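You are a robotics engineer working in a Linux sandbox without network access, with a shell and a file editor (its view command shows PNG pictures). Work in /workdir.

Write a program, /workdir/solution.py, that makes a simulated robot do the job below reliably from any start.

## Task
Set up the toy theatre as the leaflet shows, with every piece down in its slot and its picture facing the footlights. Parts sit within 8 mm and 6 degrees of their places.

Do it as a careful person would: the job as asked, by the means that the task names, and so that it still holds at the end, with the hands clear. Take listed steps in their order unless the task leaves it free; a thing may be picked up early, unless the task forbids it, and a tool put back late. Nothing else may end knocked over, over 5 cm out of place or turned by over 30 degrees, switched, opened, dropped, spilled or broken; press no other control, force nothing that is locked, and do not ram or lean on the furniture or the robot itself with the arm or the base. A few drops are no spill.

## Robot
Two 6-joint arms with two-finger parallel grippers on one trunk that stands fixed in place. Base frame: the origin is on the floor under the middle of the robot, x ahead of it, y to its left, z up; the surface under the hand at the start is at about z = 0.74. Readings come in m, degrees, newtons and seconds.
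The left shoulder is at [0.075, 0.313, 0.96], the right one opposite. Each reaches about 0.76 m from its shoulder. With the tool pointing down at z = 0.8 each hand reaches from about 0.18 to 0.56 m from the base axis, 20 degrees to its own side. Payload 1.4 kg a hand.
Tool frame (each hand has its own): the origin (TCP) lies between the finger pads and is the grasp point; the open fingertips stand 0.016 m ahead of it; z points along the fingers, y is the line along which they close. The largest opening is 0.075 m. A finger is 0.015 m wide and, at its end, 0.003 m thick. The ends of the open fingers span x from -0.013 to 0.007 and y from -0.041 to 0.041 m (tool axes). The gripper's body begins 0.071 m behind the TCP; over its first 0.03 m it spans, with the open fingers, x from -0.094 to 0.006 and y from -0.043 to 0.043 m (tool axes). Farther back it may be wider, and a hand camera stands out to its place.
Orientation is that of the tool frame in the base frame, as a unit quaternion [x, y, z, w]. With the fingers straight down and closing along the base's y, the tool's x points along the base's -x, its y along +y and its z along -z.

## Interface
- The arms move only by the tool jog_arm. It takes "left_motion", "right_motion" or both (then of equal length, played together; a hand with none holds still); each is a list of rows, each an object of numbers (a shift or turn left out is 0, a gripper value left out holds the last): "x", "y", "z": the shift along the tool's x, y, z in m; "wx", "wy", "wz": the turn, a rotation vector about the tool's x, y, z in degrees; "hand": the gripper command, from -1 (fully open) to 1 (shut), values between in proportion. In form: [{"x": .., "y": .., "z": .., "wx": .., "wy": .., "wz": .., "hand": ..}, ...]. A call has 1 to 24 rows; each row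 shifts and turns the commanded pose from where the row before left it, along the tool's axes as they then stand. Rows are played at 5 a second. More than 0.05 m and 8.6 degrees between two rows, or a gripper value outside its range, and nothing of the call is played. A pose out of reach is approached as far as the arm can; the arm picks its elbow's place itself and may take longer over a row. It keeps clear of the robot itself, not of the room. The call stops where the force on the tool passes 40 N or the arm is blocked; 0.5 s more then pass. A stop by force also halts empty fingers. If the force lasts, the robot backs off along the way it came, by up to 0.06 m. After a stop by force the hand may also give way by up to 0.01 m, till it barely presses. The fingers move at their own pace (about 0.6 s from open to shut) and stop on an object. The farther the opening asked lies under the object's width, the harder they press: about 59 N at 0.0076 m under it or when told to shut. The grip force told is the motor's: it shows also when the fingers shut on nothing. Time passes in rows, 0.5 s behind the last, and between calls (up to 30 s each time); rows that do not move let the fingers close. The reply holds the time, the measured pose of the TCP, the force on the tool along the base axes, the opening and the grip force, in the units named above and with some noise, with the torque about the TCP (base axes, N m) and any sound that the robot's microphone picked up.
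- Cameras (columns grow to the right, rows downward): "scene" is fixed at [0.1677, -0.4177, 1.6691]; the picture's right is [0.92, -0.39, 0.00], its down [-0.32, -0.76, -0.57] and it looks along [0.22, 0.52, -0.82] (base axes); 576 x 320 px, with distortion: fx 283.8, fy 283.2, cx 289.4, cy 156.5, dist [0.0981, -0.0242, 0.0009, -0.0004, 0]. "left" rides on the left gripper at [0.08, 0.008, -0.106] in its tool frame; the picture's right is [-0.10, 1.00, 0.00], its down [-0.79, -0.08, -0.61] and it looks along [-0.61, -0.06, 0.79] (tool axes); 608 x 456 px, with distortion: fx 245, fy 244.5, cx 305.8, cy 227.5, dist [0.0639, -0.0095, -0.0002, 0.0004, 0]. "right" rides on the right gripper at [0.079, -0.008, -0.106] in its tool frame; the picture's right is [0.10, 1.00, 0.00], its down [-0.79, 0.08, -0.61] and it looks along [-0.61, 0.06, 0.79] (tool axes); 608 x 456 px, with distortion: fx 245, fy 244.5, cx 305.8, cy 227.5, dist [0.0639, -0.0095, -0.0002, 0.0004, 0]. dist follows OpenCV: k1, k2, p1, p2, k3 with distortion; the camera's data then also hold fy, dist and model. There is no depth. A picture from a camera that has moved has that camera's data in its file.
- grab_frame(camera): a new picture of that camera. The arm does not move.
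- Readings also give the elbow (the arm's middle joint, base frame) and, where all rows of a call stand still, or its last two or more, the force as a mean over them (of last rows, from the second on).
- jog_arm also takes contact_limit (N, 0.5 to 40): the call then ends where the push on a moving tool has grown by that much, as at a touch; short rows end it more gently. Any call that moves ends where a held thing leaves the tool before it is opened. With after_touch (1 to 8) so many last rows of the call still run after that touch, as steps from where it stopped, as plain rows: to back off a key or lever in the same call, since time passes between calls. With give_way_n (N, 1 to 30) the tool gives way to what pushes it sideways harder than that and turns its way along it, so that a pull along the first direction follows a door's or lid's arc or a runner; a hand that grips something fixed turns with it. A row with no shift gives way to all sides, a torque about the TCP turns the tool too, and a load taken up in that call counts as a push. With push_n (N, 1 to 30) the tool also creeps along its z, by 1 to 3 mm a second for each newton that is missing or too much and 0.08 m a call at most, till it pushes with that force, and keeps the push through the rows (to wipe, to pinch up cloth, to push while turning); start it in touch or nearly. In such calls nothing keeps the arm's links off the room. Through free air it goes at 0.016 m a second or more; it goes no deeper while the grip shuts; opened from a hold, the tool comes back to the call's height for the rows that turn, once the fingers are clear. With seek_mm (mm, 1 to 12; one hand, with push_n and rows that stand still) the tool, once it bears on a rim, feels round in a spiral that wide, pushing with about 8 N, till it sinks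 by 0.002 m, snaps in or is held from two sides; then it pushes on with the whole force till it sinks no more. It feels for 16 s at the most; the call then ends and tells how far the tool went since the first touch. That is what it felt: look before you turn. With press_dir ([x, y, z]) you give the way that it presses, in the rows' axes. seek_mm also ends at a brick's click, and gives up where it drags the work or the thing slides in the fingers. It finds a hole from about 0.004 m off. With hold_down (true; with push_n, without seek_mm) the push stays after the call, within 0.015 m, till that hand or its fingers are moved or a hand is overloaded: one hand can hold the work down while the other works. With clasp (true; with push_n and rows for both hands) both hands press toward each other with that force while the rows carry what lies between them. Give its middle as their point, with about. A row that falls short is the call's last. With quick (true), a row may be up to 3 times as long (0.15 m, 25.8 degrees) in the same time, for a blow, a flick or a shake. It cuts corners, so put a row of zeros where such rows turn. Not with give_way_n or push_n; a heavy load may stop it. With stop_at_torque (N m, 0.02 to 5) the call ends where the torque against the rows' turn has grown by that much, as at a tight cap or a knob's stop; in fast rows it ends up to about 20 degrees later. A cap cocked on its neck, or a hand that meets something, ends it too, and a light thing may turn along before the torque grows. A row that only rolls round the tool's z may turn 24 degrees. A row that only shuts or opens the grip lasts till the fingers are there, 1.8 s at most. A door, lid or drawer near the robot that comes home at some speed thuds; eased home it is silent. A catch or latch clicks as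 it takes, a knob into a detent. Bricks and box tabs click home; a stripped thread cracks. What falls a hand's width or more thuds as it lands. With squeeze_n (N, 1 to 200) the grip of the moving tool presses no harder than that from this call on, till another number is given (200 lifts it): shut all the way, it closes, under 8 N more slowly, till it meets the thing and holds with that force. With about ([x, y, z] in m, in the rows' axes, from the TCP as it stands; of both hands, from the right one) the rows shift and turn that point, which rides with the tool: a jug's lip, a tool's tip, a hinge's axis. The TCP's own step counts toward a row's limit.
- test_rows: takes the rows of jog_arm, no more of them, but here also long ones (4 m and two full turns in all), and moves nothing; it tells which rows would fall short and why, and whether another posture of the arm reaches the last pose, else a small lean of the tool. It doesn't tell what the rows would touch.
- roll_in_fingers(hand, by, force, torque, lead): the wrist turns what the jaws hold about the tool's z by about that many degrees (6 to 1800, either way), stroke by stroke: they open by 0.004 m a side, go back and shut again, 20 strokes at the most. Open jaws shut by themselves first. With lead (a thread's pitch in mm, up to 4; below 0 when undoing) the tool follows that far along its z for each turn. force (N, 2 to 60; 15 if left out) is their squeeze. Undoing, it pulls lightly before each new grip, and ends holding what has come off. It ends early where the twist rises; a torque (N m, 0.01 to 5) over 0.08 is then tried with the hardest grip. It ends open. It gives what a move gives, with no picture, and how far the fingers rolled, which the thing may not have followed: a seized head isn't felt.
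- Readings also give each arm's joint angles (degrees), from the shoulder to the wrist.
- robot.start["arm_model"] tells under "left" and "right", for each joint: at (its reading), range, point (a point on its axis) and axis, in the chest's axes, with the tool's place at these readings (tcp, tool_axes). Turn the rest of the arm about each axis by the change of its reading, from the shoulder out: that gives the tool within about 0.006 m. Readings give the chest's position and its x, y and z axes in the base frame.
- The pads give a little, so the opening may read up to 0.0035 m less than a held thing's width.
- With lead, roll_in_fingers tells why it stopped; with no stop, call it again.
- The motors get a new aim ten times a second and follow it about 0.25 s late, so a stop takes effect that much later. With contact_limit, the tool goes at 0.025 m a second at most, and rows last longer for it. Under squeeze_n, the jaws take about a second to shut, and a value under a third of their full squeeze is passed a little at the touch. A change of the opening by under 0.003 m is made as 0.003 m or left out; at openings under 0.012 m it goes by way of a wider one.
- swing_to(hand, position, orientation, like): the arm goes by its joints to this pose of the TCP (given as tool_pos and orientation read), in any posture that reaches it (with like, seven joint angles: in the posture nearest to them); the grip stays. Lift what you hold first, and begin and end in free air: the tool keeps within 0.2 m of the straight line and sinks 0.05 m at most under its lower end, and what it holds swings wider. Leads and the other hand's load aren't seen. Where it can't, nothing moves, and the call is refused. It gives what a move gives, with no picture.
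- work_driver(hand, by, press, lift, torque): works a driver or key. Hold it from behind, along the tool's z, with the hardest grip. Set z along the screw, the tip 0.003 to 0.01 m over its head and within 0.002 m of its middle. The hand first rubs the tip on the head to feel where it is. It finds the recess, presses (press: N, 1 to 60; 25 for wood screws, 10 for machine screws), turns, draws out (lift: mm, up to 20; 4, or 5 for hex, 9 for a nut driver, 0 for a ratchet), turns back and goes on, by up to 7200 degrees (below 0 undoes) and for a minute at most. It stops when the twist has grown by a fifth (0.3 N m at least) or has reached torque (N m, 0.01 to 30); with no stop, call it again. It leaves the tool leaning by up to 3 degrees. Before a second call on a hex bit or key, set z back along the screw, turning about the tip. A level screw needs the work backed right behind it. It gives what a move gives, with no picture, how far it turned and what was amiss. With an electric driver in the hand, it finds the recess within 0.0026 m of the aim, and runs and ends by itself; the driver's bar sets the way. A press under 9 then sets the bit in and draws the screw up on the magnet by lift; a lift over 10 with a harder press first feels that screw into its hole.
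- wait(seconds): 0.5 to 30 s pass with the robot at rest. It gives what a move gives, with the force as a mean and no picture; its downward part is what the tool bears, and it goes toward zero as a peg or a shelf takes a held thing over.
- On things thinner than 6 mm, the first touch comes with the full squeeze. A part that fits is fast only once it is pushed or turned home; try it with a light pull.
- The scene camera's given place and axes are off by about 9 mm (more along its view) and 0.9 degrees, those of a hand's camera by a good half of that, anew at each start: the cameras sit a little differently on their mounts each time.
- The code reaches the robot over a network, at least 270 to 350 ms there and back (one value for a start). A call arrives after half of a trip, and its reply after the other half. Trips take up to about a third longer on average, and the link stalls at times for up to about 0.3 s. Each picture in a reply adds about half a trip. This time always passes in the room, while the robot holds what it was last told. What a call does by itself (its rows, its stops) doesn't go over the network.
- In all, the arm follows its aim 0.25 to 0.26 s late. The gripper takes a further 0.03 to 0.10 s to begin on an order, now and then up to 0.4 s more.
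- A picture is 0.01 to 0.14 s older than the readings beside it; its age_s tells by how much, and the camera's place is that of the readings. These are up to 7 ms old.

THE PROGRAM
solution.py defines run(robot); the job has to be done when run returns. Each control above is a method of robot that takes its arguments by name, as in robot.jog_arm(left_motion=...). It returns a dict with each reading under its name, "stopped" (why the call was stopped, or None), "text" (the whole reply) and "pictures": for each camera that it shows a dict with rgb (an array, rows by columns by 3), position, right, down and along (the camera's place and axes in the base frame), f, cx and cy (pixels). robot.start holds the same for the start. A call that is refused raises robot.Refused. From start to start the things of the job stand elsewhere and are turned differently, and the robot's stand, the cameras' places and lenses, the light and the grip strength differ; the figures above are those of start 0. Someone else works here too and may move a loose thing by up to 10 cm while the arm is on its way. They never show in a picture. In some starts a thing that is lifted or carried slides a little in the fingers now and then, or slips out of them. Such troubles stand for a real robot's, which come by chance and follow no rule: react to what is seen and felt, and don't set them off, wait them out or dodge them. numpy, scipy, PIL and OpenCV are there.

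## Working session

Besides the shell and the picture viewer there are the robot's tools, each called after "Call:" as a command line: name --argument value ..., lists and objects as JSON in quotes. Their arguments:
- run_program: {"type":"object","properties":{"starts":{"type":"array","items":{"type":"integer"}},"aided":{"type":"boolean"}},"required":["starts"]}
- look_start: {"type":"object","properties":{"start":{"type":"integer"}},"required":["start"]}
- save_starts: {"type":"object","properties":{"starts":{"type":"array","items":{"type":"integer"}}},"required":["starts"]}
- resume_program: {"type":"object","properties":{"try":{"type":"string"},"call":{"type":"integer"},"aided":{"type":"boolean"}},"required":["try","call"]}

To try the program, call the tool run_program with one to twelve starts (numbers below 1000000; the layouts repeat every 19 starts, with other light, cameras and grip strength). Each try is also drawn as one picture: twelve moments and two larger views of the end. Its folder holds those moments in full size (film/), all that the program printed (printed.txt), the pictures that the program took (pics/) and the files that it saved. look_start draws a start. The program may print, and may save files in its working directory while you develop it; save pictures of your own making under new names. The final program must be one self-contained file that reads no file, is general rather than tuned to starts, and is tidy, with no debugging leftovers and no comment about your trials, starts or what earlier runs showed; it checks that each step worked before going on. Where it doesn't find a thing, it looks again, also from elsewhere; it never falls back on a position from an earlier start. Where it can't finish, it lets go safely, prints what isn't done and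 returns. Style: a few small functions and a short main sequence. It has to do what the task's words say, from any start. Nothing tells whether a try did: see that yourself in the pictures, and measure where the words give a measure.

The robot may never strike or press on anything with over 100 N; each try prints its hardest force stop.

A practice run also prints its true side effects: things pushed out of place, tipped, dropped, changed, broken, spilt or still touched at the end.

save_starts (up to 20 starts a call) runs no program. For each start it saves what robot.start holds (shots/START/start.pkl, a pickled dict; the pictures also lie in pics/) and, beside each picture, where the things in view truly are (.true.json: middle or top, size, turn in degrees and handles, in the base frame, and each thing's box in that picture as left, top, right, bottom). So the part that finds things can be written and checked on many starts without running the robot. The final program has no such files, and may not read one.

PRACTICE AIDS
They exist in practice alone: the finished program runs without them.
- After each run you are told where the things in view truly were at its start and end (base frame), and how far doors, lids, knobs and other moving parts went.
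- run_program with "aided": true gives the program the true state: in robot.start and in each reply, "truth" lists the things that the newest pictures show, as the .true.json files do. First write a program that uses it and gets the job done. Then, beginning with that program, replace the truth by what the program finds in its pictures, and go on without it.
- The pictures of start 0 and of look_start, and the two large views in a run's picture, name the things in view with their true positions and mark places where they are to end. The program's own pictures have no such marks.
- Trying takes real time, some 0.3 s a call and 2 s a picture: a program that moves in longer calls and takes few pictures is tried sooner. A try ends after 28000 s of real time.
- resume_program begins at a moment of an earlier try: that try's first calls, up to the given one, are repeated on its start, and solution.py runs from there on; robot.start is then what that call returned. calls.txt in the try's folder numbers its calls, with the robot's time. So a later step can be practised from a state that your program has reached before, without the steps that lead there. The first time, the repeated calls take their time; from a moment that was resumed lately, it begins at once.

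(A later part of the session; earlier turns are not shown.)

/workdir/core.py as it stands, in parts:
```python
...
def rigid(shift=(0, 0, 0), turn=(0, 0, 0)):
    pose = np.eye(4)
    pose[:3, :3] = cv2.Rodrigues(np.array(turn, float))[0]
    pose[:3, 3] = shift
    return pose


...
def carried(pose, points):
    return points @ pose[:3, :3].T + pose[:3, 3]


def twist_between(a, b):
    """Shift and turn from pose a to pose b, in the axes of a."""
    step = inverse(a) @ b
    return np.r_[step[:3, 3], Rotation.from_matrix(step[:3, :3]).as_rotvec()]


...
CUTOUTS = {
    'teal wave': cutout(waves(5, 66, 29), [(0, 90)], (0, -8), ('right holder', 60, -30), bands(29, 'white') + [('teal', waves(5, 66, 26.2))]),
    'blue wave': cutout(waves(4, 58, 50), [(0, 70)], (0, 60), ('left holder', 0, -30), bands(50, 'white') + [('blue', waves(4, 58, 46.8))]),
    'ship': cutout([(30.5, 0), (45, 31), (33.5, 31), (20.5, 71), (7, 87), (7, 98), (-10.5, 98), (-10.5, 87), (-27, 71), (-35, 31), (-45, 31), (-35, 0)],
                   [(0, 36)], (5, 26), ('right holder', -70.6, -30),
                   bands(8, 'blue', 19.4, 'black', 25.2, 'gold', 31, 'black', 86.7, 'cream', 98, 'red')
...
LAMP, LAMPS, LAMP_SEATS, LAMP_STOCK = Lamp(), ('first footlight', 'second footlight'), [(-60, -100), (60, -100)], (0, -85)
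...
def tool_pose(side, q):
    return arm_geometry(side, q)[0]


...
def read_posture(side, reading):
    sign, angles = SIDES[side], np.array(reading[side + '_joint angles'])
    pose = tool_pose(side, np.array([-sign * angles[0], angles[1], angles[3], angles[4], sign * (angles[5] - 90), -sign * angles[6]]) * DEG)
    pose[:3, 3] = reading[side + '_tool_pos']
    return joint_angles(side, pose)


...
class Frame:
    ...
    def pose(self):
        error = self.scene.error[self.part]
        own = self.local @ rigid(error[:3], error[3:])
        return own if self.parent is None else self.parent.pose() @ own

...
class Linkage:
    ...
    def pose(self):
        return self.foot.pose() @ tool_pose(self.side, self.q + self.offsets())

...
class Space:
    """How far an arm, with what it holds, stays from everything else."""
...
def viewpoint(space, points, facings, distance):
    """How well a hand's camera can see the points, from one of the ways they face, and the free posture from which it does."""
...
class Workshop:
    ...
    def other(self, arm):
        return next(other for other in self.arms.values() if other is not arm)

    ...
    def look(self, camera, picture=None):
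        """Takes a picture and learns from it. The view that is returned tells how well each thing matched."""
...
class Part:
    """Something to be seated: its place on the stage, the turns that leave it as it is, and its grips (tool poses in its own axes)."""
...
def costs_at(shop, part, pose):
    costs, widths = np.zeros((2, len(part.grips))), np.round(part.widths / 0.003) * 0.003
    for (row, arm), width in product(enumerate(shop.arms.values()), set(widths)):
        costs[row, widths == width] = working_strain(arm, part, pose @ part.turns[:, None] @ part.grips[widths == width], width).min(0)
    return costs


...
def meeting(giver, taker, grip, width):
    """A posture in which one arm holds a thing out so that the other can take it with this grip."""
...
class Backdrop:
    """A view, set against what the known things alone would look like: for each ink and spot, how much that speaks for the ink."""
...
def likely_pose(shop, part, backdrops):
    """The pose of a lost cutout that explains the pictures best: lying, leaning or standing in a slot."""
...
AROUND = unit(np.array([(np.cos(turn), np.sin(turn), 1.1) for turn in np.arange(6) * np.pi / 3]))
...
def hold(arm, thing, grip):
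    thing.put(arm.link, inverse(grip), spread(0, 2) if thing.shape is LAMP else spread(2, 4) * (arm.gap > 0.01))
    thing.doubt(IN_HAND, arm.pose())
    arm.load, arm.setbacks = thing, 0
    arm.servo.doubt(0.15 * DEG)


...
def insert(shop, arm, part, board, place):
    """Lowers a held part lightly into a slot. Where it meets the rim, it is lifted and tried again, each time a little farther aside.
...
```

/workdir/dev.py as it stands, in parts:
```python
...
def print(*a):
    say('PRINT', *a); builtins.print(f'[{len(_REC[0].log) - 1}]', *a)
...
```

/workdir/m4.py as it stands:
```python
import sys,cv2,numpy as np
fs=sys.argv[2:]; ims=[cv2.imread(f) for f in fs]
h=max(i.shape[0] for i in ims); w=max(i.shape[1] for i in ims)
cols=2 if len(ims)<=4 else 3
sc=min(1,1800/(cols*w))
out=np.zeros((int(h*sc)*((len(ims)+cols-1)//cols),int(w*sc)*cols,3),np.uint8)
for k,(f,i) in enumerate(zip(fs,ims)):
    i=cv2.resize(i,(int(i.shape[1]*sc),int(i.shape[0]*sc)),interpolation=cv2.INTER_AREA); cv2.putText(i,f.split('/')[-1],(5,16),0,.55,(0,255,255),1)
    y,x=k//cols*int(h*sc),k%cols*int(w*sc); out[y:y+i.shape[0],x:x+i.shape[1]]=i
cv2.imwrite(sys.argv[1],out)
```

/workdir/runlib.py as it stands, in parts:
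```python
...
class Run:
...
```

```bash
cd /workdir && python3 m4.py tmp/m.jpg runs/017_start7/v183_left.jpg runs/017_start7/v187_left.jpg runs/017_start7/v170_right.jpg runs/017_start7/v195_left.jpg; grep -v "  line\|off_place" runs/017_start7/dev.txt | awk -F'[][ ]' '$2>=385 && $2<=520' | cut -c1-220
```

```text
[386 1012s] look right stage:0.89 blue wa:0.63 left ho:0.94 leaflet:1.00  grip[-0.9 -0.  -1.5 -0.   0.3 -0.1] seat[ 1.3 30.1 -0.7  0.1  0.3  0.3]
[388 1014s] look left stage:0.96 blue wa:0.63 right h:0.89 leaflet:0.66 cliff:0.87  grip[-1.3 -0.  -1.7 -0.1  0.3 -0.1] seat[ 1.  23.9  2.4 -0.5 -0.2  0.3]
[390 1018s] look left stage:0.92 tree:0.33 right h:0.85 leaflet:0.66 cliff:0.86  grip[-1.3 -0.  -1.8 -0.1  0.3 -0.1] seat[ 0.5 12.  -0.5  0.1  0.2  0.1]
[393 1026s] CHECK_SLOT  cliff stage [-100.  -36.    0.]
[394 1026s] look right stage:0.92 left ho:0.93 leaflet:1.00 
[394 1026s] TAKE  sky
[394 1026s]   first_grip  sky -> (20.9 left 116) cpu 5.0
[394 1026s]   grip [-104.  156.    0.] z [-0.5  -0.87  0.  ] y [-0. -0. -1.]
[394 1026s] GRASP  left sky 116 [0. 0. 0.]
[398 1046s] look left left ho:0.99 
[400 1048s] look left left ho:0.98 
[402 1052s]   got [0.9 0.  0.2 0.  0.2 0. ] gap 0.0046
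[402 1052s] HOLD left sky [-105.  156.    0.]
[403 1055s] HAND_OVER  left sky 93
[406 1069s] !! stopped in row 12 (left hand): the held thing left the tool; the commanded pose is now the measured one
[406 1069s] PRINT sky: the left arm was stopped: stopped in row 12 (left hand): the held thing left the tool; the commanded pose is now the measured one
[407 1070s] FIND_CUTOUT  sky
[410 1076s] look scene stage:0.84 lightho:0.61 right h:0.94 left ho:0.76 leaflet:0.80 
[410 1076s]   likely_pose  sky  -> [299. 419. 742.] cpu 1.7
[412 1083s] look left stage:0.88 left ho:0.74 right h:0.86 
[412 1083s]   likely_pose  sky  -> [257. 590. 742.] cpu 2.2
[414 1090s] look left stage:0.88 castle:0.65 second :0.64 right h:0.88 left ho:0.60 leaflet:0.55 
[414 1090s]   likely_pose  sky  -> [652. 218. 756.] cpu 2.8
[417 1102s] look right stage:0.92 left ho:0.75 
[417 1102s]   likely_pose  sky  -> [562. 226. 878.] cpu 3.3
[420 1115s] look right stage:0.89 left ho:0.27 leaflet:0.68 
[420 1115s]   likely_pose  sky  -> [550. 198. 806.] cpu 3.7
[422 1123s] look right left ho:0.46 leaflet:0.54 
[422 1123s]   likely_pose  sky  -> [536. 291. 860.] cpu 4.1
[424 1133s] look right stage:0.87 left ho:0.43 leaflet:0.53 
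[424 1133s]   likely_pose  sky  -> [544. 307. 868.] cpu 4.8
[426 1142s] look right stage:0.86 left ho:0.87 leaflet:0.37 
[426 1142s]   likely_pose  sky  -> [616. 368. 839.] cpu 5.2
[428 1152s] look left stage:0.90 left ho:0.39 leaflet:0.58 
[428 1152s]   likely_pose  sky  -> [598. 260. 762.] cpu 6.0
[428 1152s] PRINT sky: the sky was not found
[428 1152s] FIND_CUTOUT  sky
[432 1172s] look scene stage:0.87 lightho:0.63 right h:0.95 left ho:0.73 leaflet:0.82 
[432 1172s]   likely_pose  sky  -> [179. 490. 742.] cpu 1.7
[435 1185s] look right left ho:0.85 
[435 1185s]   likely_pose  sky  -> [323. 428. 804.] cpu 2.2
[437 1194s] look left  
[437 1194s]   likely_pose  sky  -> [673. 467. 768.] cpu 2.7
[439 1202s] look left left ho:0.90 
[439 1202s]   likely_pose  sky  -> [528. 200. 811.] cpu 3.2
[441 1210s] look left stage:0.92 left ho:0.45 leaflet:0.89 
[441 1210s]   likely_pose  sky  -> [559. 317. 786.] cpu 3.7
[443 1219s] look left left ho:0.44 stage:1.00 leaflet:0.70 
[443 1219s]   likely_pose  sky  -> [560. 294. 783.] cpu 4.1
[444 1219s] look left left ho:0.45 stage:1.00 leaflet:0.56 
[444 1219s]   likely_pose  sky  -> [552. 263. 772.] cpu 4.7
[444 1219s]   first_grip  sky -> (12.5 left 53) cpu 0.1
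[444 1219s] TAKE  sky
[444 1219s]   first_grip  sky -> (12.5 left 53) cpu 0.1
[444 1219s]   grip [  4. 148.   0.] z [-0.87 -0.5   0.  ] y [0. 0. 1.]
[444 1219s] GRASP  left sky 53 [0. 0. 0.]
[450 1250s] look left sky:1.00 
[452 1253s] look left sky:0.97 left ho:1.00 
[454 1258s]   got [0.5 0.  1.6 0.  0.1 0. ] gap 0.0046
[454 1258s] HOLD left sky [  3. 147.   0.]
[455 1261s] INSERT  left sky left holder [ 0. 90.  0.]
[457 1264s] look left   grip[0. 0. 0. 0. 0. 0.] seat[ 4.7 43.8  0.4 -0.3 -1.   0.5]
[458 1264s] look scene stage:0.85 lightho:0.62 right h:0.93 left ho:0.98 leaflet:0.83  grip[0. 0. 0. 0. 0. 0.] seat[ 4.6 43.8  1.3 -0.3 -1.   0.5]
[461 1278s] look right left ho:1.00 stage:1.00 sky:0.87  grip[ 0.9 -0.  -0.1 -0.3  0.2  0. ] seat[ 2.  45.5  0.6 -0.1 -1.   0.3]
[463 1281s] look left left ho:1.00  grip[ 1.9 -0.  -0.1 -0.2  0.4  0. ] seat[ 2.2 27.4  2.5 -0.5  0.1  0.4]
[465 1283s] look right left ho:1.00 stage:1.00 sky:0.87  grip[ 1.2 -0.  -0.2 -0.3  0.3  0.1] seat[ 2.2 26.5  0.7 -0.2 -0.2  0.5]
[467 1286s] look right left ho:0.99 stage:1.00 sky:0.86  grip[ 1.1 -0.   0.5 -0.3  0.4  0.1] seat[ 0.4 11.3 -0.4  0.3  0.1  0.1]
[470 1294s] CHECK_SLOT  sky left holder [ 0. 90.  0.]
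[471 1294s] look left left ho:0.97 
[471 1294s] TAKE  sky
[471 1294s]   first_grip  sky -> (4.67 right 35) cpu 0.0
[471 1294s]   grip [ 16. 152.   0.] z [-0.94 -0.34  0.  ] y [0. 0. 1.]
[471 1294s] GRASP  right sky 35 [0. 0. 0.]
[477 1312s] look right left ho:0.83 
[479 1315s] look right left ho:0.93 
[481 1320s]   got [-3.6  0.  -0.9  0.  -0.5  0. ] gap 0.0046
[481 1320s] HOLD right sky [ 16. 156.   0.]
[482 1323s] INSERT  right sky stage [ 0. 96.  0.]
[484 1330s] look right stage:0.83 castle:0.55 left ho:0.92 leaflet:0.83  grip[0. 0. 0. 0. 0. 0.] seat[-2.  42.7  4.3  1.4  4.7  0.4]
[486 1335s] look left stage:0.87 right h:0.97 left ho:0.75 leaflet:0.79 sky:0.79  grip[-2.6 -0.1 -0.8  0.2  2.1 -0.9] seat[-16.6  39.4  14.7  -0.6   1.7  -1.8]
[488 1339s] look right stage:0.53 left ho:0.76 leaflet:0.56  grip[-2.6 -0.1 -0.7  0.2  2.2 -0.9] seat[ 5.7 28.9  0.4 -0.7 -0.1  1. ]
[488 1339s] PRINT sky: the stage is not seen where it was
[490 1342s] look scene right h:0.95 left ho:0.75 leaflet:0.76 LOST stage grip[-2.9 -0.1 -0.2  0.2  2.2 -1. ] seat[ 2.6 29.3  2.6 -1.1  0.1  0.7]
[492 1347s] look left right h:0.96 left ho:0.99 leaflet:0.79 stage:0.91 sky:0.71  grip[-2.  -0.2 -1.5  0.3  2.4 -1. ] seat[-0.1 28.   4.5 -1.4  0.5  0.7]
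[492 1347s] INSERT  right sky stage [ 0. 96.  0.]
[494 1352s] look right stage:0.48 left ho:0.75 leaflet:0.48  grip[-2.  -0.2 -1.3  0.2  2.4 -1. ] seat[-10.6  46.8  -5.    1.5   1.1  -2.3]
[494 1352s] PRINT sky: the stage is not seen where it was
[496 1355s] look scene right h:0.95 left ho:0.84 leaflet:0.78 stage:0.72  grip[-2.  -0.2 -1.2  0.2  2.4 -1. ] seat[-11.9  47.8  -6.6   1.5   0.8  -2.3]
[496 1355s] INSERT  right sky stage [ 0. 96.  0.]
[498 1358s] look right stage:0.87 left ho:0.88 leaflet:0.47  grip[-2.  -0.2 -1.1  0.2  2.4 -1. ] seat[-2.2 45.6  9.7  1.5  0.4 -0.8]
[500 1364s] look left stage:0.91 leaflet:0.73 sky:0.86  grip[ 3.  -0.2 -5.  -0.1  2.  -0.6] seat[-4.3 51.   6.5  2.1  0.4 -0.3]
[500 1364s] PRINT sky: the sky has shifted in the fingers
[501 1366s] HAND_OVER  right sky 442
[507 1388s] look left leaflet:0.52 sky:0.83  grip[ 1.4 -0.1 -4.8 -0.1  1.9 -0.7]
[507 1388s]   grip [-60. 148.   0.] z [ 0.98 -0.17  0.  ] y [-0. -0. -1.]
[507 1388s] GRASP  left sky 442 [0. 0. 0.]
[511 1397s] look left right h:1.00  grip[ 1.4 -0.1 -4.8 -0.1  1.9 -0.6]
[513 1401s] look left right h:0.92 stage:0.80 sky:1.00  grip[ 1.4 -0.1 -4.9 -0.1  2.1 -0.6]
[515 1406s]   got [ 1.2  0.  -0.6  0.   0.5  0. ] gap 0.0046
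[515 1406s] HOLD left sky [-61. 147.   0.]
[517 1410s] INSERT  left sky stage [ 0. 96.  0.]
[520 1418s] look left stage:0.95 right h:1.00 leaflet:1.00  grip[0. 0. 0. 0. 0. 0.] seat[ 4.9 47.6 -5.   3.2 -0.4  0.7]
```

View /workdir/tmp/m.jpg

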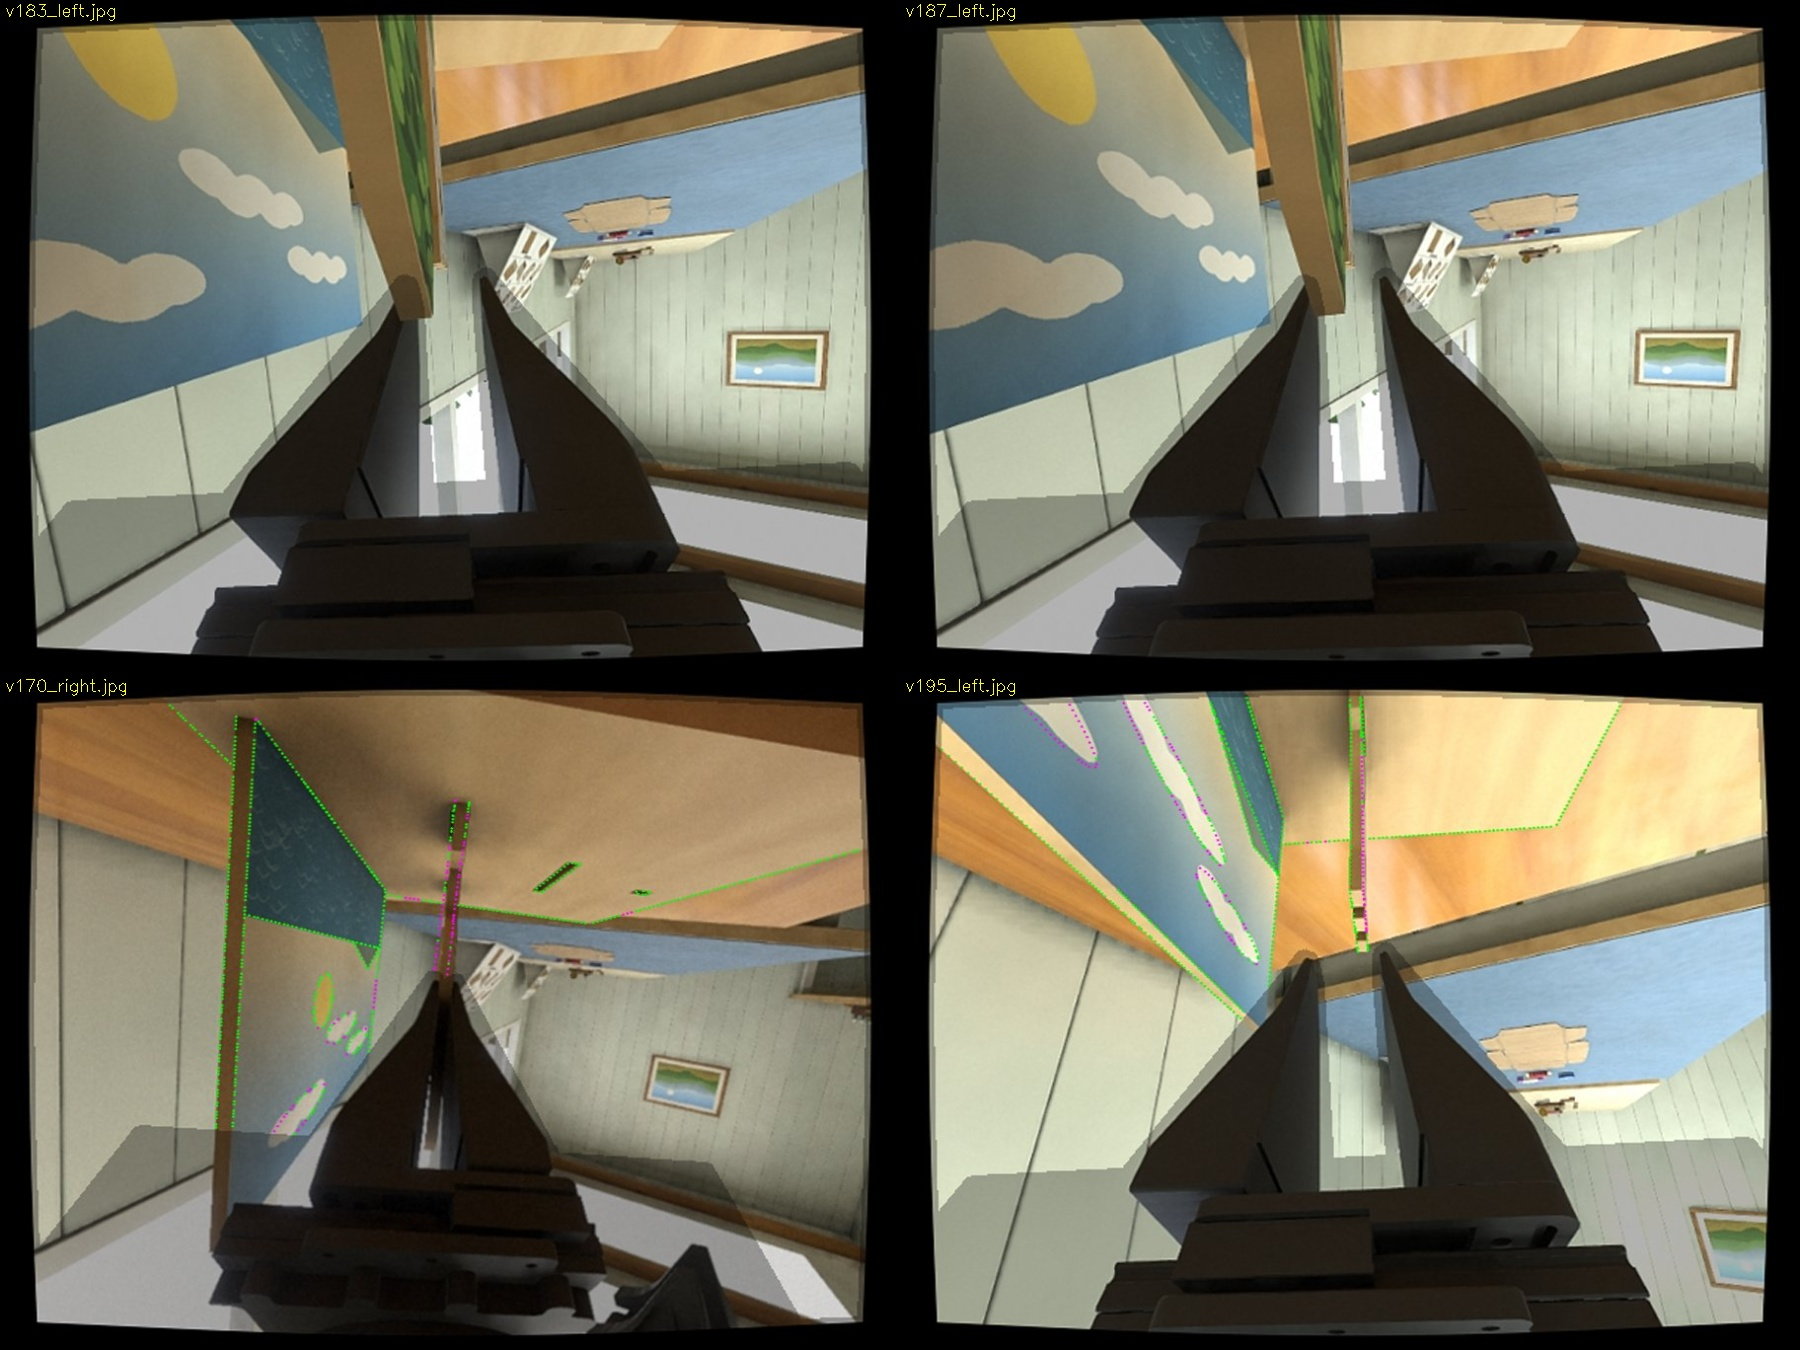

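```bash
cd /workdir && python3 m4.py tmp/m.jpg runs/017_start7/v410_scene.jpg runs/017_start7/v420_right.jpg runs/017_start7/v424_right.jpg runs/017_start7/v444_left.jpg; awk -F'[][ ]' '$2>=398 && $2<=408' runs/017_start7/dev.txt | cut -c1-200; sed -n '403,409p' runs/017_start7/calls.txt | cut -c1-200
```

```text
[398 1046s] look left left ho:0.99 
[400 1048s] look left left ho:0.98 
[401 1051s]   line left miss [0.1 1.  1.3] [0.  0.1 0.3] F [1.0, -1.6, 1.4]
[402 1052s]   got [0.9 0.  0.2 0.  0.2 0. ] gap 0.0046
[402 1052s] HOLD left sky [-105.  156.    0.]
[403 1055s]   line left miss [-0.7 -0.4 -4.4] [ 0.4 -0.2  0.3] F [-5.6, 0.7, -1.7]
[403 1055s] HAND_OVER  left sky 93
[406 1069s] !! stopped in row 12 (left hand): the held thing left the tool; the commanded pose is now the measured one
[406 1069s] PRINT sky: the left arm was stopped: stopped in row 12 (left hand): the held thing left the tool; the commanded pose is now the measured one
[407 1070s] FIND_CUTOUT  sky
403 1055.1 s jog_arm
404 1061.5 s jog_arm
405 1063.0 s jog_arm
406 1069.4 s jog_arm
407 1070.5 s jog_arm
408 1075.3 s jog_arm
409 1076.5 s jog_arm
```

View /workdir/tmp/m.jpg

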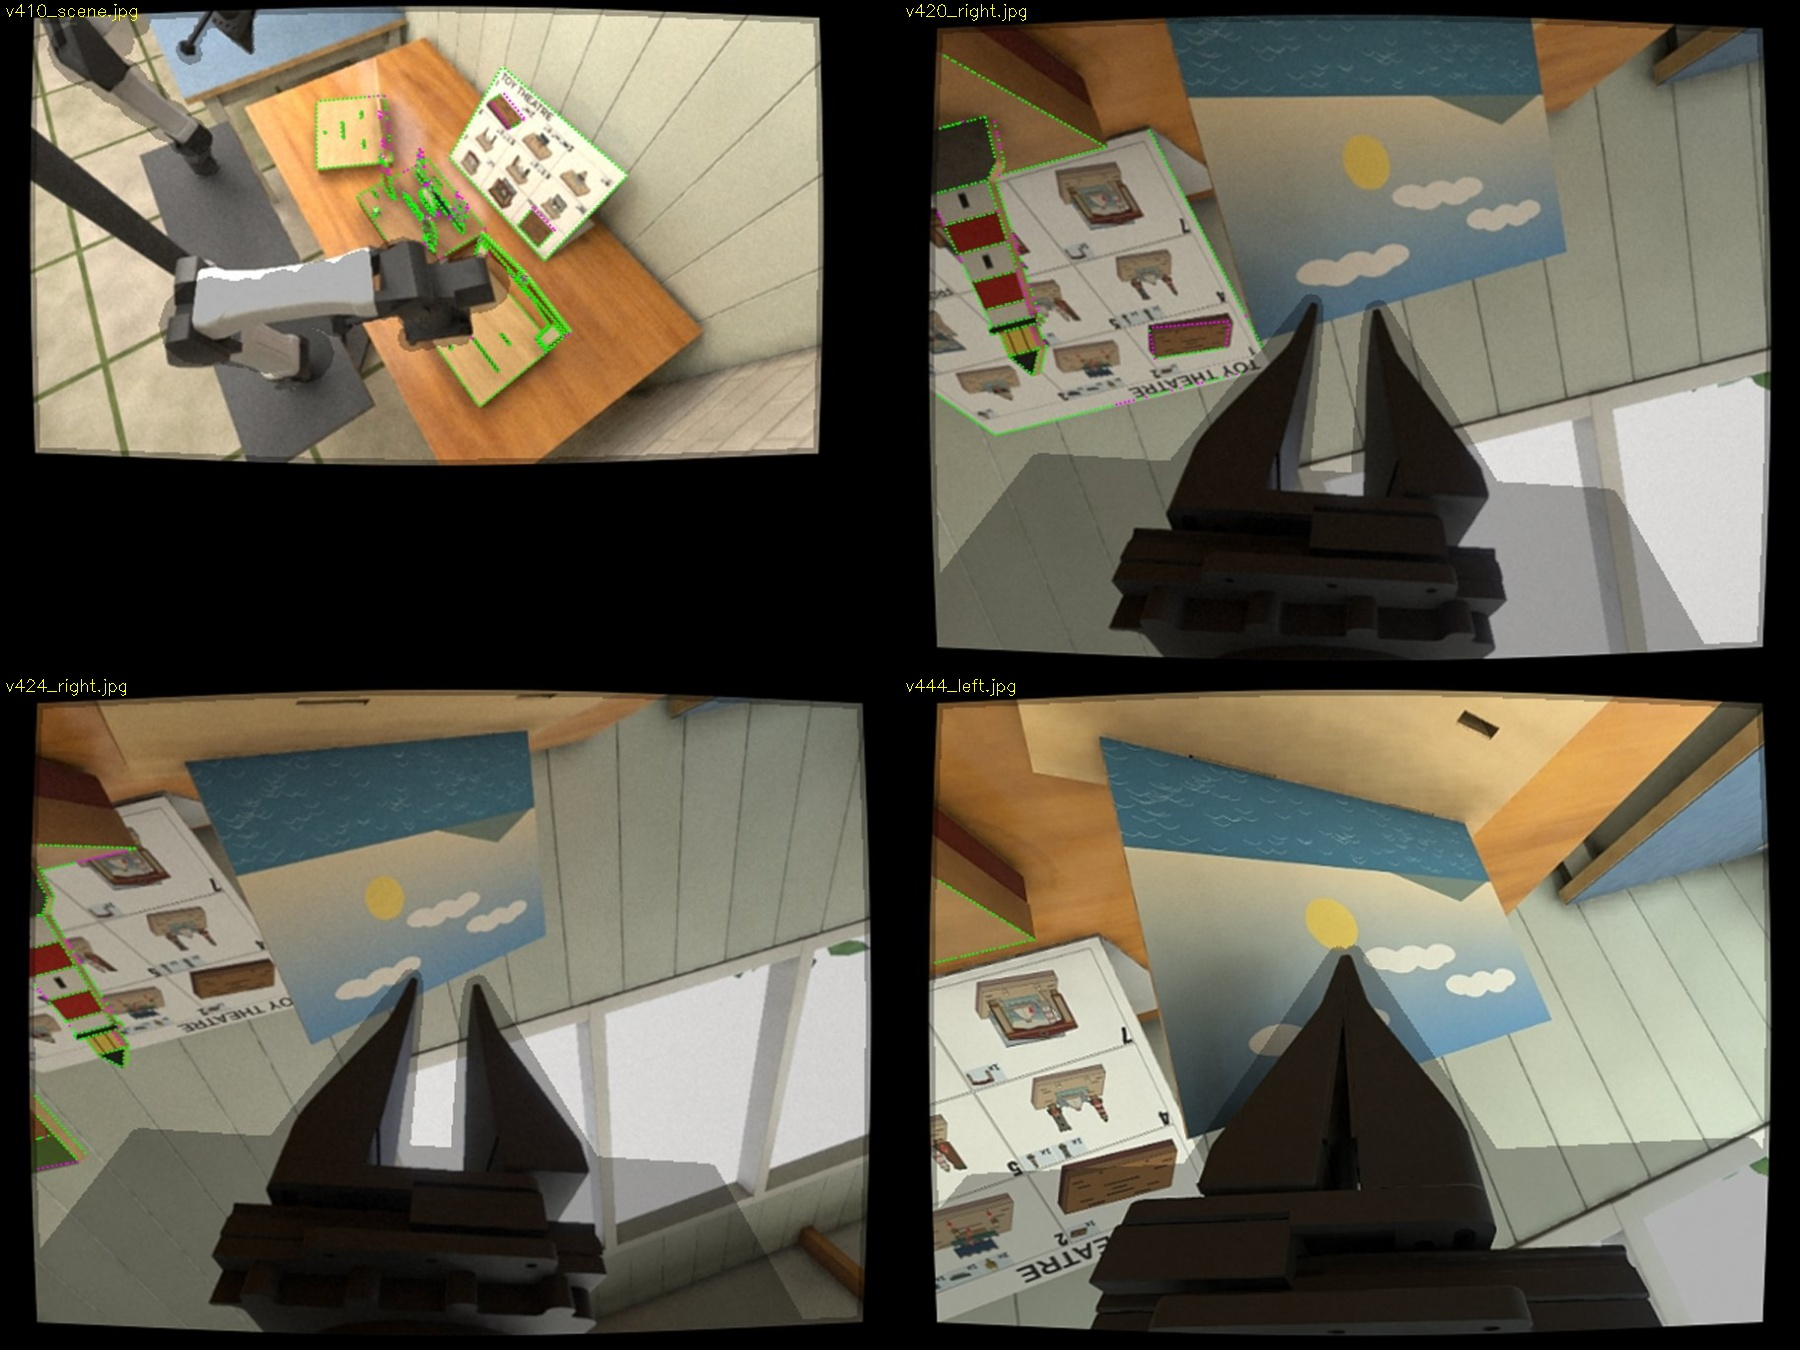

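```bash
cd /workdir && cat > tmp/l1.py <<'E'
import sys; sys.path.insert(0,'/workdir')
import core, numpy as np
np.set_printoptions(precision=3,suppress=True,linewidth=200)
from core import *
from runlib import Run
R=Run('017_start7')
for i in range(401,408):
    n,k,r=R.L[i]; print(i,n,{a:len(b) if isinstance(b,list) else b for a,b in k.items()},r['time_s'],r['left_tool_pos'],r['left_force'],r['left_moment'],r['left_finger_gap'],r['left_finger_force'])
for m in R.moves:
    if 402<m['n']<=407: print(m['n'],m['side'],len(m['postures']))
T=tool_pose('left',read_posture('left',R.L[405][2])); T0=T.copy()
for row in R.L[406][1]['left_motion'][:14]:
    T=T@rigid([row[k] for k in 'xyz'],np.radians([row[k] for k in ('wx','wy','wz')])); print(T[:3,3]-T0[:3,3],np.degrees(twist_between(T0,T)[3:]).round(1))
print(CUTOUTS['sky'].tabs,CUTOUTS['arch'].tabs,CUTOUTS['sky'].shape.low,CUTOUTS['sky'].shape.high)
E
python3 tmp/l1.py; grep -h "HOLD.*\(sky\|arch\)" -A2 runs/01[4-7]*/dev.txt | grep -v "^--" | cut -c1-130
```

```text
401 jog_arm {'left_motion': 7} 1051.1 [0.5966, 0.3569, 0.9302] [1.0, -1.6, 1.4] [0.05, 0.02, 0.01] 0.0224 0.1
402 jog_arm {'left_motion': 1} 1052.5 [0.5967, 0.3568, 0.9292] [0.8, -1.0, 1.7] [-0.08, 0.07, 0.01] 0.0046 52.9
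403 jog_arm {'left_motion': 8} 1055.1 [0.5961, 0.3564, 0.9547] [-5.6, 0.7, -1.7] [0.08, -0.08, 0.07] 0.0042 53.5
404 jog_arm {'right_motion': 24} 1061.5 [0.5961, 0.3564, 0.9547] [-4.5, 1.3, -2.9] [0.09, -0.12, 0.03] 0.0042 53.3
405 jog_arm {'right_motion': 3} 1063.0 [0.5961, 0.3564, 0.9547] [-6.2, 0.9, -2.0] [0.08, -0.06, 0.01] 0.0042 52.9
406 jog_arm {'left_motion': 24} 1069.4 [0.6155, 0.2799, 0.9913] [0.4, 0.0, -0.6] [-0.03, 0.02, -0.01] 0.0 38.2
407 jog_arm {'left_motion': 1} 1070.5 [0.6155, 0.2799, 0.9913] [0.6, -0.2, 0.1] [-0.01, 0.03, 0.03] 0.0 38.2
403 left 8
405 right 27
[ 0.002 -0.007  0.013] [-2.1  1.5 -1.9]
[ 0.004 -0.011  0.021] [-3.5  2.5 -3.1]
[ 0.006 -0.016  0.028] [-4.9  3.4 -4.4]
[ 0.008 -0.021  0.036] [-6.5  4.3 -5.8]
[ 0.011 -0.029  0.04 ] [-8.3  5.3 -7.6]
[ 0.013 -0.037  0.04 ] [-10.2   6.1  -9.4]
[ 0.015 -0.045  0.04 ] [-12.    6.8 -11.3]
[ 0.016 -0.052  0.041] [-13.9   7.5 -13.1]
[ 0.017 -0.06   0.041] [-15.8   8.  -15. ]
[ 0.018 -0.068  0.041] [-17.7   8.5 -16.9]
[ 0.018 -0.076  0.041] [-19.6   8.9 -18.8]
[ 0.018 -0.084  0.04 ] [-21.5   9.2 -20.7]
[ 0.017 -0.091  0.04 ] [-23.5   9.4 -22.7]
[ 0.016 -0.099  0.04 ] [-25.5   9.5 -24.7]
[(-60, 40), (60, 40)] [(-116.3, 24), (116.3, 24)] [-0.115 -0.022 -0.003] [0.115 0.16  0.003]
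[143 317s] HOLD left arch [-16. 181.   0.]
[144 320s]   line left miss [1.4 1.2 5.9] [ 0.  -0.   0.3] F [1.7, -1.3, -0.7]
[147 327s] DROPPED arch [ 496.  130. 1015.]
[232 561s] HOLD left sky [-105.  101.    0.]
[233 564s]   line left miss [ 0.2  1.5 -1.2] [-0.1  0.4  0.1] F [0.5, 0.5, -2.7]
[236 574s] DROPPED sky [568. 146. 944.]
[1138 2202s] HOLD left sky [ 75. 150.   0.]
[1139 2204s]   line left miss [ 0.7  1.4 -3.5] [-0.2  0.2 -0.3] F [-1.1, -0.1, -2.5]
[1139 2204s] INSERT  left sky stage [ 0. 96.  0.]
[1157 2266s] HOLD right sky [103.  72.   0.]
[1159 2270s]   line left miss [-2.  -1.4  7.6] [1.  0.4 0.2] F [5.5, -5.4, 1.0]
[1159 2270s] HAND_OVER  right sky 398
[1171 2305s] HOLD left sky [  0. 150.   0.]
[1173 2308s]   line right miss [-0.8 -0.5  2.3] [-0.3  0.2 -0.5] F [0.7, 2.3, -1.3]
[1173 2308s] INSERT  left sky stage [ 0. 96.  0.]
[1203 2371s] HOLD left arch [-123.  165.    0.]
[1204 2374s]   line left miss [-2.3  2.2 -2.9] [ 0.2  0.6 -0.4] F [-6.8, 5.4, -3.5]
[1204 2374s] INSERT  left arch stage [  0. -72.   0.]
[307 729s] HOLD left sky [  2. 148.   0.]
[308 731s]   line left miss [-0.3  0.3 -2.1] [ 0.6  0.1 -0.3] F [0.5, 0.3, -2.9]
[308 731s] INSERT  left sky stage [ 0. 96.  0.]
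[337 789s] HOLD right arch [ -3. 146.   0.]
[338 792s]   line right miss [-1.5  0.  -2.6] [ 0.4  0.  -0.2] F [0.3, 0.0, -1.5]
[338 792s] INSERT  right arch stage [  0. -72.   0.]
[360 841s] HOLD right arch [  0. 182.   0.]
[361 843s]   line right miss [-0.9  0.1 -1.6] [ 0.1  0.1 -0.2] F [2.5, 1.1, -1.8]
[361 843s] INSERT  right arch stage [  0. -72.   0.]
[392 1060s] HOLD left sky [ -0. 149.   0.]
[393 1062s]   line left miss [-1.9  0.  -1.2] [ 0.2  0.1 -0.3] F [0.5, -0.5, -4.0]
[393 1062s] INSERT  left sky stage [ 0. 96.  0.]
[423 1125s] HOLD right arch [-88. 137.   0.]
[424 1127s]   line right miss [-0.5  0.2 -2.2] [-0.5 -0.   0.2] F [-2.9, -0.8, -3.5]
[424 1127s] INSERT  right arch stage [  0. -72.   0.]
[279 746s] HOLD left sky [107.  70.   0.]
[280 748s]   line left miss [-0.4 -1.4 -4.4] [ 0.1 -0.2  0. ] F [-1.2, -0.9, -2.3]
[280 748s] HAND_OVER  left sky 432
[292 789s] HOLD right sky [ -8. 151.   0.]
[294 793s]   line left miss [-0.2 -0.6  3.6] [ 0.9 -0.2  0.5] F [5.4, 0.4, 0.4]
[294 793s] INSERT  right sky stage [ 0. 96.  0.]
[320 862s] HOLD left arch [-23. 175.   0.]
[321 865s]   line left miss [-0.7  1.  -5.9] [ 0.1  0.5 -0.7] F [-7.9, 4.4, -2.4]
[321 865s] INSERT  left arch stage [  0. -72.   0.]
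[275 720s] HOLD left sky [-49. 149.   0.]
[276 722s]   line left miss [-1.3 -0.4 -4.5] [-0.1  0.3 -0.1] F [-2.9, -0.9, -2.1]
[276 722s] INSERT  left sky left holder [ 0. 90.  0.]
[300 782s] HOLD left sky [-40. 151.   0.]
[301 785s]   line left miss [-0.8 -1.4 -0.8] [ 0.2 -0.1  0.2] F [0.8, -1.3, -2.7]
[301 785s] INSERT  left sky stage [ 0. 96.  0.]
[332 870s] HOLD left sky [-39. 153.   0.]
[333 872s]   line left miss [ 0.2 -1.3  0.1] [-0.1 -0.1  0.2] F [-2.4, 2.5, -3.4]
[333 872s] INSERT  left sky stage [ 0. 96.  0.]
[355 927s] HOLD right arch [ 21. 176.   0.]
[356 929s]   line right miss [-1.1 -1.9 -2.6] [0.1 0.2 0.3] F [-3.7, 1.5, -1.2]
[356 929s] INSERT  right arch stage [  0. -72.   0.]
[402 1052s] HOLD left sky [-105.  156.    0.]
[403 1055s]   line left miss [-0.7 -0.4 -4.4] [ 0.4 -0.2  0.3] F [-5.6, 0.7, -1.7]
[403 1055s] HAND_OVER  left sky 93
[454 1258s] HOLD left sky [  3. 147.   0.]
[455 1261s]   line left miss [-1.4 -0.7 -4.2] [-0.2  0.6  0.6] F [-7.9, 6.7, -2.0]
[455 1261s] INSERT  left sky left holder [ 0. 90.  0.]
[481 1320s] HOLD right sky [ 16. 156.   0.]
[482 1323s]   line right miss [  3.4  -2.2 -10.4] [ 0.2  0.3 -0.5] F [-4.4, -4.7, -1.7]
[482 1323s] INSERT  right sky stage [ 0. 96.  0.]
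[515 1406s] HOLD left sky [-61. 147.   0.]
[517 1410s]   line right miss [-3.1  1.7  3. ] [ 0.4 -0.8 -0.3] F [1.8, 1.4, -1.2]
[517 1410s] INSERT  left sky stage [ 0. 96.  0.]
[540 1478s] HOLD right arch [ 88. 171.   0.]
[541 1480s]   line right miss [ 2.2 -0.3 -0. ] [ 0.2 -0.   0.2] F [1.4, 0.3, -0.6]
[541 1480s] HAND_OVER  right arch 551
[555 1534s] HOLD left arch [-87. 164.   0.]
[557 1538s]   line right miss [-0.9 -1.   1.2] [ 0.2 -0.5 -0.1] F [0.3, -0.3, -2.2]
[557 1538s] INSERT  left arch stage [  0. -72.   0.]
```

```bash
cd /workdir && grep -n "SLIDE\|better_place" runs/017_start7/dev.txt | cut -c1-200; awk -F'[][ ]' '$2>=481 && $2<=500' runs/017_start7/dev.txt | grep line | cut -c1-200;  python3 m4.py tmp/m.jpg runs/017_start7/v484_right.jpg runs/017_start7/v486_left.jpg runs/017_start7/v488_right.jpg runs/017_start7/v494_right.jpg
```

```text
125:[116 263s]   better_place  stage   -> ([491. -71. 788.] right blue wave 19) cpu 21.9
126:[116 263s] SLIDE  stage [491. -71. 788.] right blue wave 19
167:[159 405s]   better_place  left holder   -> ([449. 312. 772.] right tree 74) cpu 15.0
168:[159 405s] SLIDE  left holder [449. 312. 772.] right tree 74
[482 1323s]   line right miss [  3.4  -2.2 -10.4] [ 0.2  0.3 -0.5] F [-4.4, -4.7, -1.7]
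```

View /workdir/tmp/m.jpg

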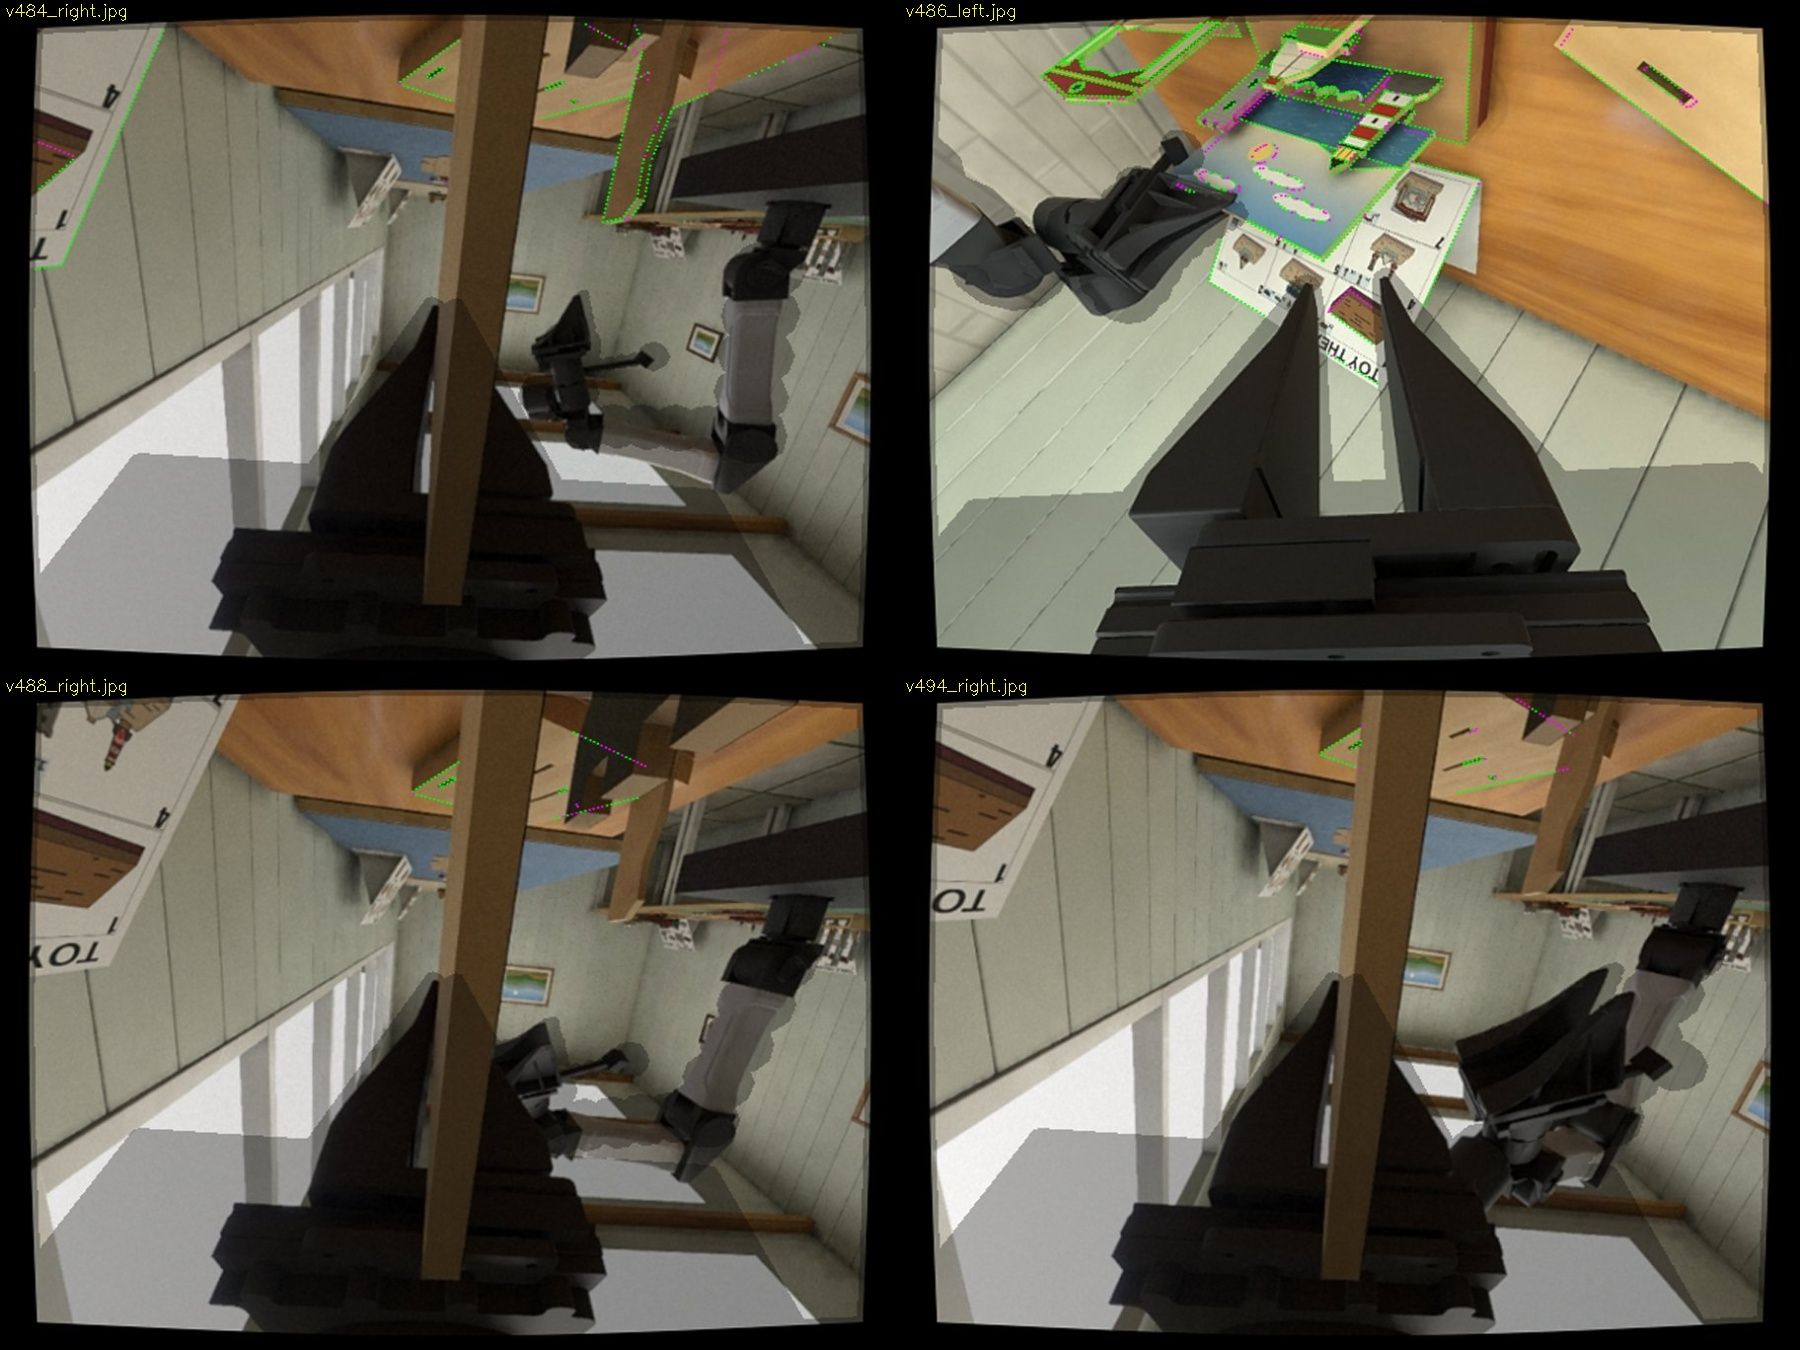

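```bash
cd /workdir && cat > tmp/mem.py <<'E'
import sys; sys.path.insert(0,'/workdir')
import resource, time
def rss(n): print(n, resource.getrusage(resource.RUSAGE_SELF).ru_maxrss//1024,'MB', flush=True)
import numpy, cv2, scipy.spatial; rss('libs')
import core, numpy as np
from core import *
rss('import')
from runlib import Run
R=Run('017_start7'); ks=sorted(R.snaps)
shop,cam,pic=R.shop(412,vars(core)); rss('shop')
parts=[Part(n,(0,0)) for n in list(LAMPS)+list(CUTOUTS)]; rss('parts')
v=shop.look(cam,pic); rss('look')
part=parts[-2]
b=Backdrop(v); rss('backdrop'); likely_pose(shop,part,[b]); rss('likely')
shop,cam,pic=R.shop(398,vars(core))
arm=shop.arms['left']
viewpoint(Space(arm,shop.other(arm)),carried(shop.things['sky'].pose(),part.outline),AROUND,.3); rss('viewpoint')
costs_at(shop,part,shop.things['sky'].pose()); rss('costs')
part.all_handover_costs; rss('H')
costs_at(shop,parts[0],shop.things[LAMPS[0]].pose()); rss('costs lamp'); parts[0].all_handover_costs; rss('H lamp')
hold(arm,shop.things['sky'],part.grips[116]); meeting(arm,shop.other(arm),part.grips[93],.005); rss('meeting')
shop,cam,pic=R.shop(0,vars(core),'scene'); shop.look(cam,pic); rss('first look')
E
python3 tmp/mem.py; grep -n "Pickler\|_SNAPS" dev.py | head -3; ls -la runs/017_start7/*.pkl
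```

```text
libs 76 MB
import 332 MB
shop 332 MB
parts 332 MB
look 332 MB
backdrop 332 MB
likely 751 MB
viewpoint 751 MB
costs 751 MB
H 751 MB
costs lamp 751 MB
H lamp 751 MB
meeting 751 MB
first look 751 MB
18:    def save(self): pickle.dump(self.log, open('log.pkl', 'wb')); pickle.dump((_SNAPS, _MOVES), open('snaps.pkl', 'wb'))
30:class _Pickler(pickle.Pickler):
38:    f = io.BytesIO(); _Pickler(f).dump(shop); _SNAPS[name] = zlib.compress(f.getvalue(), 1)
-rw-r--r-- 1 agent agent  1134240 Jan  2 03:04 runs/017_start7/log.pkl
-rw-r--r-- 1 agent agent 31725363 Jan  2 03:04 runs/017_start7/snaps.pkl
```

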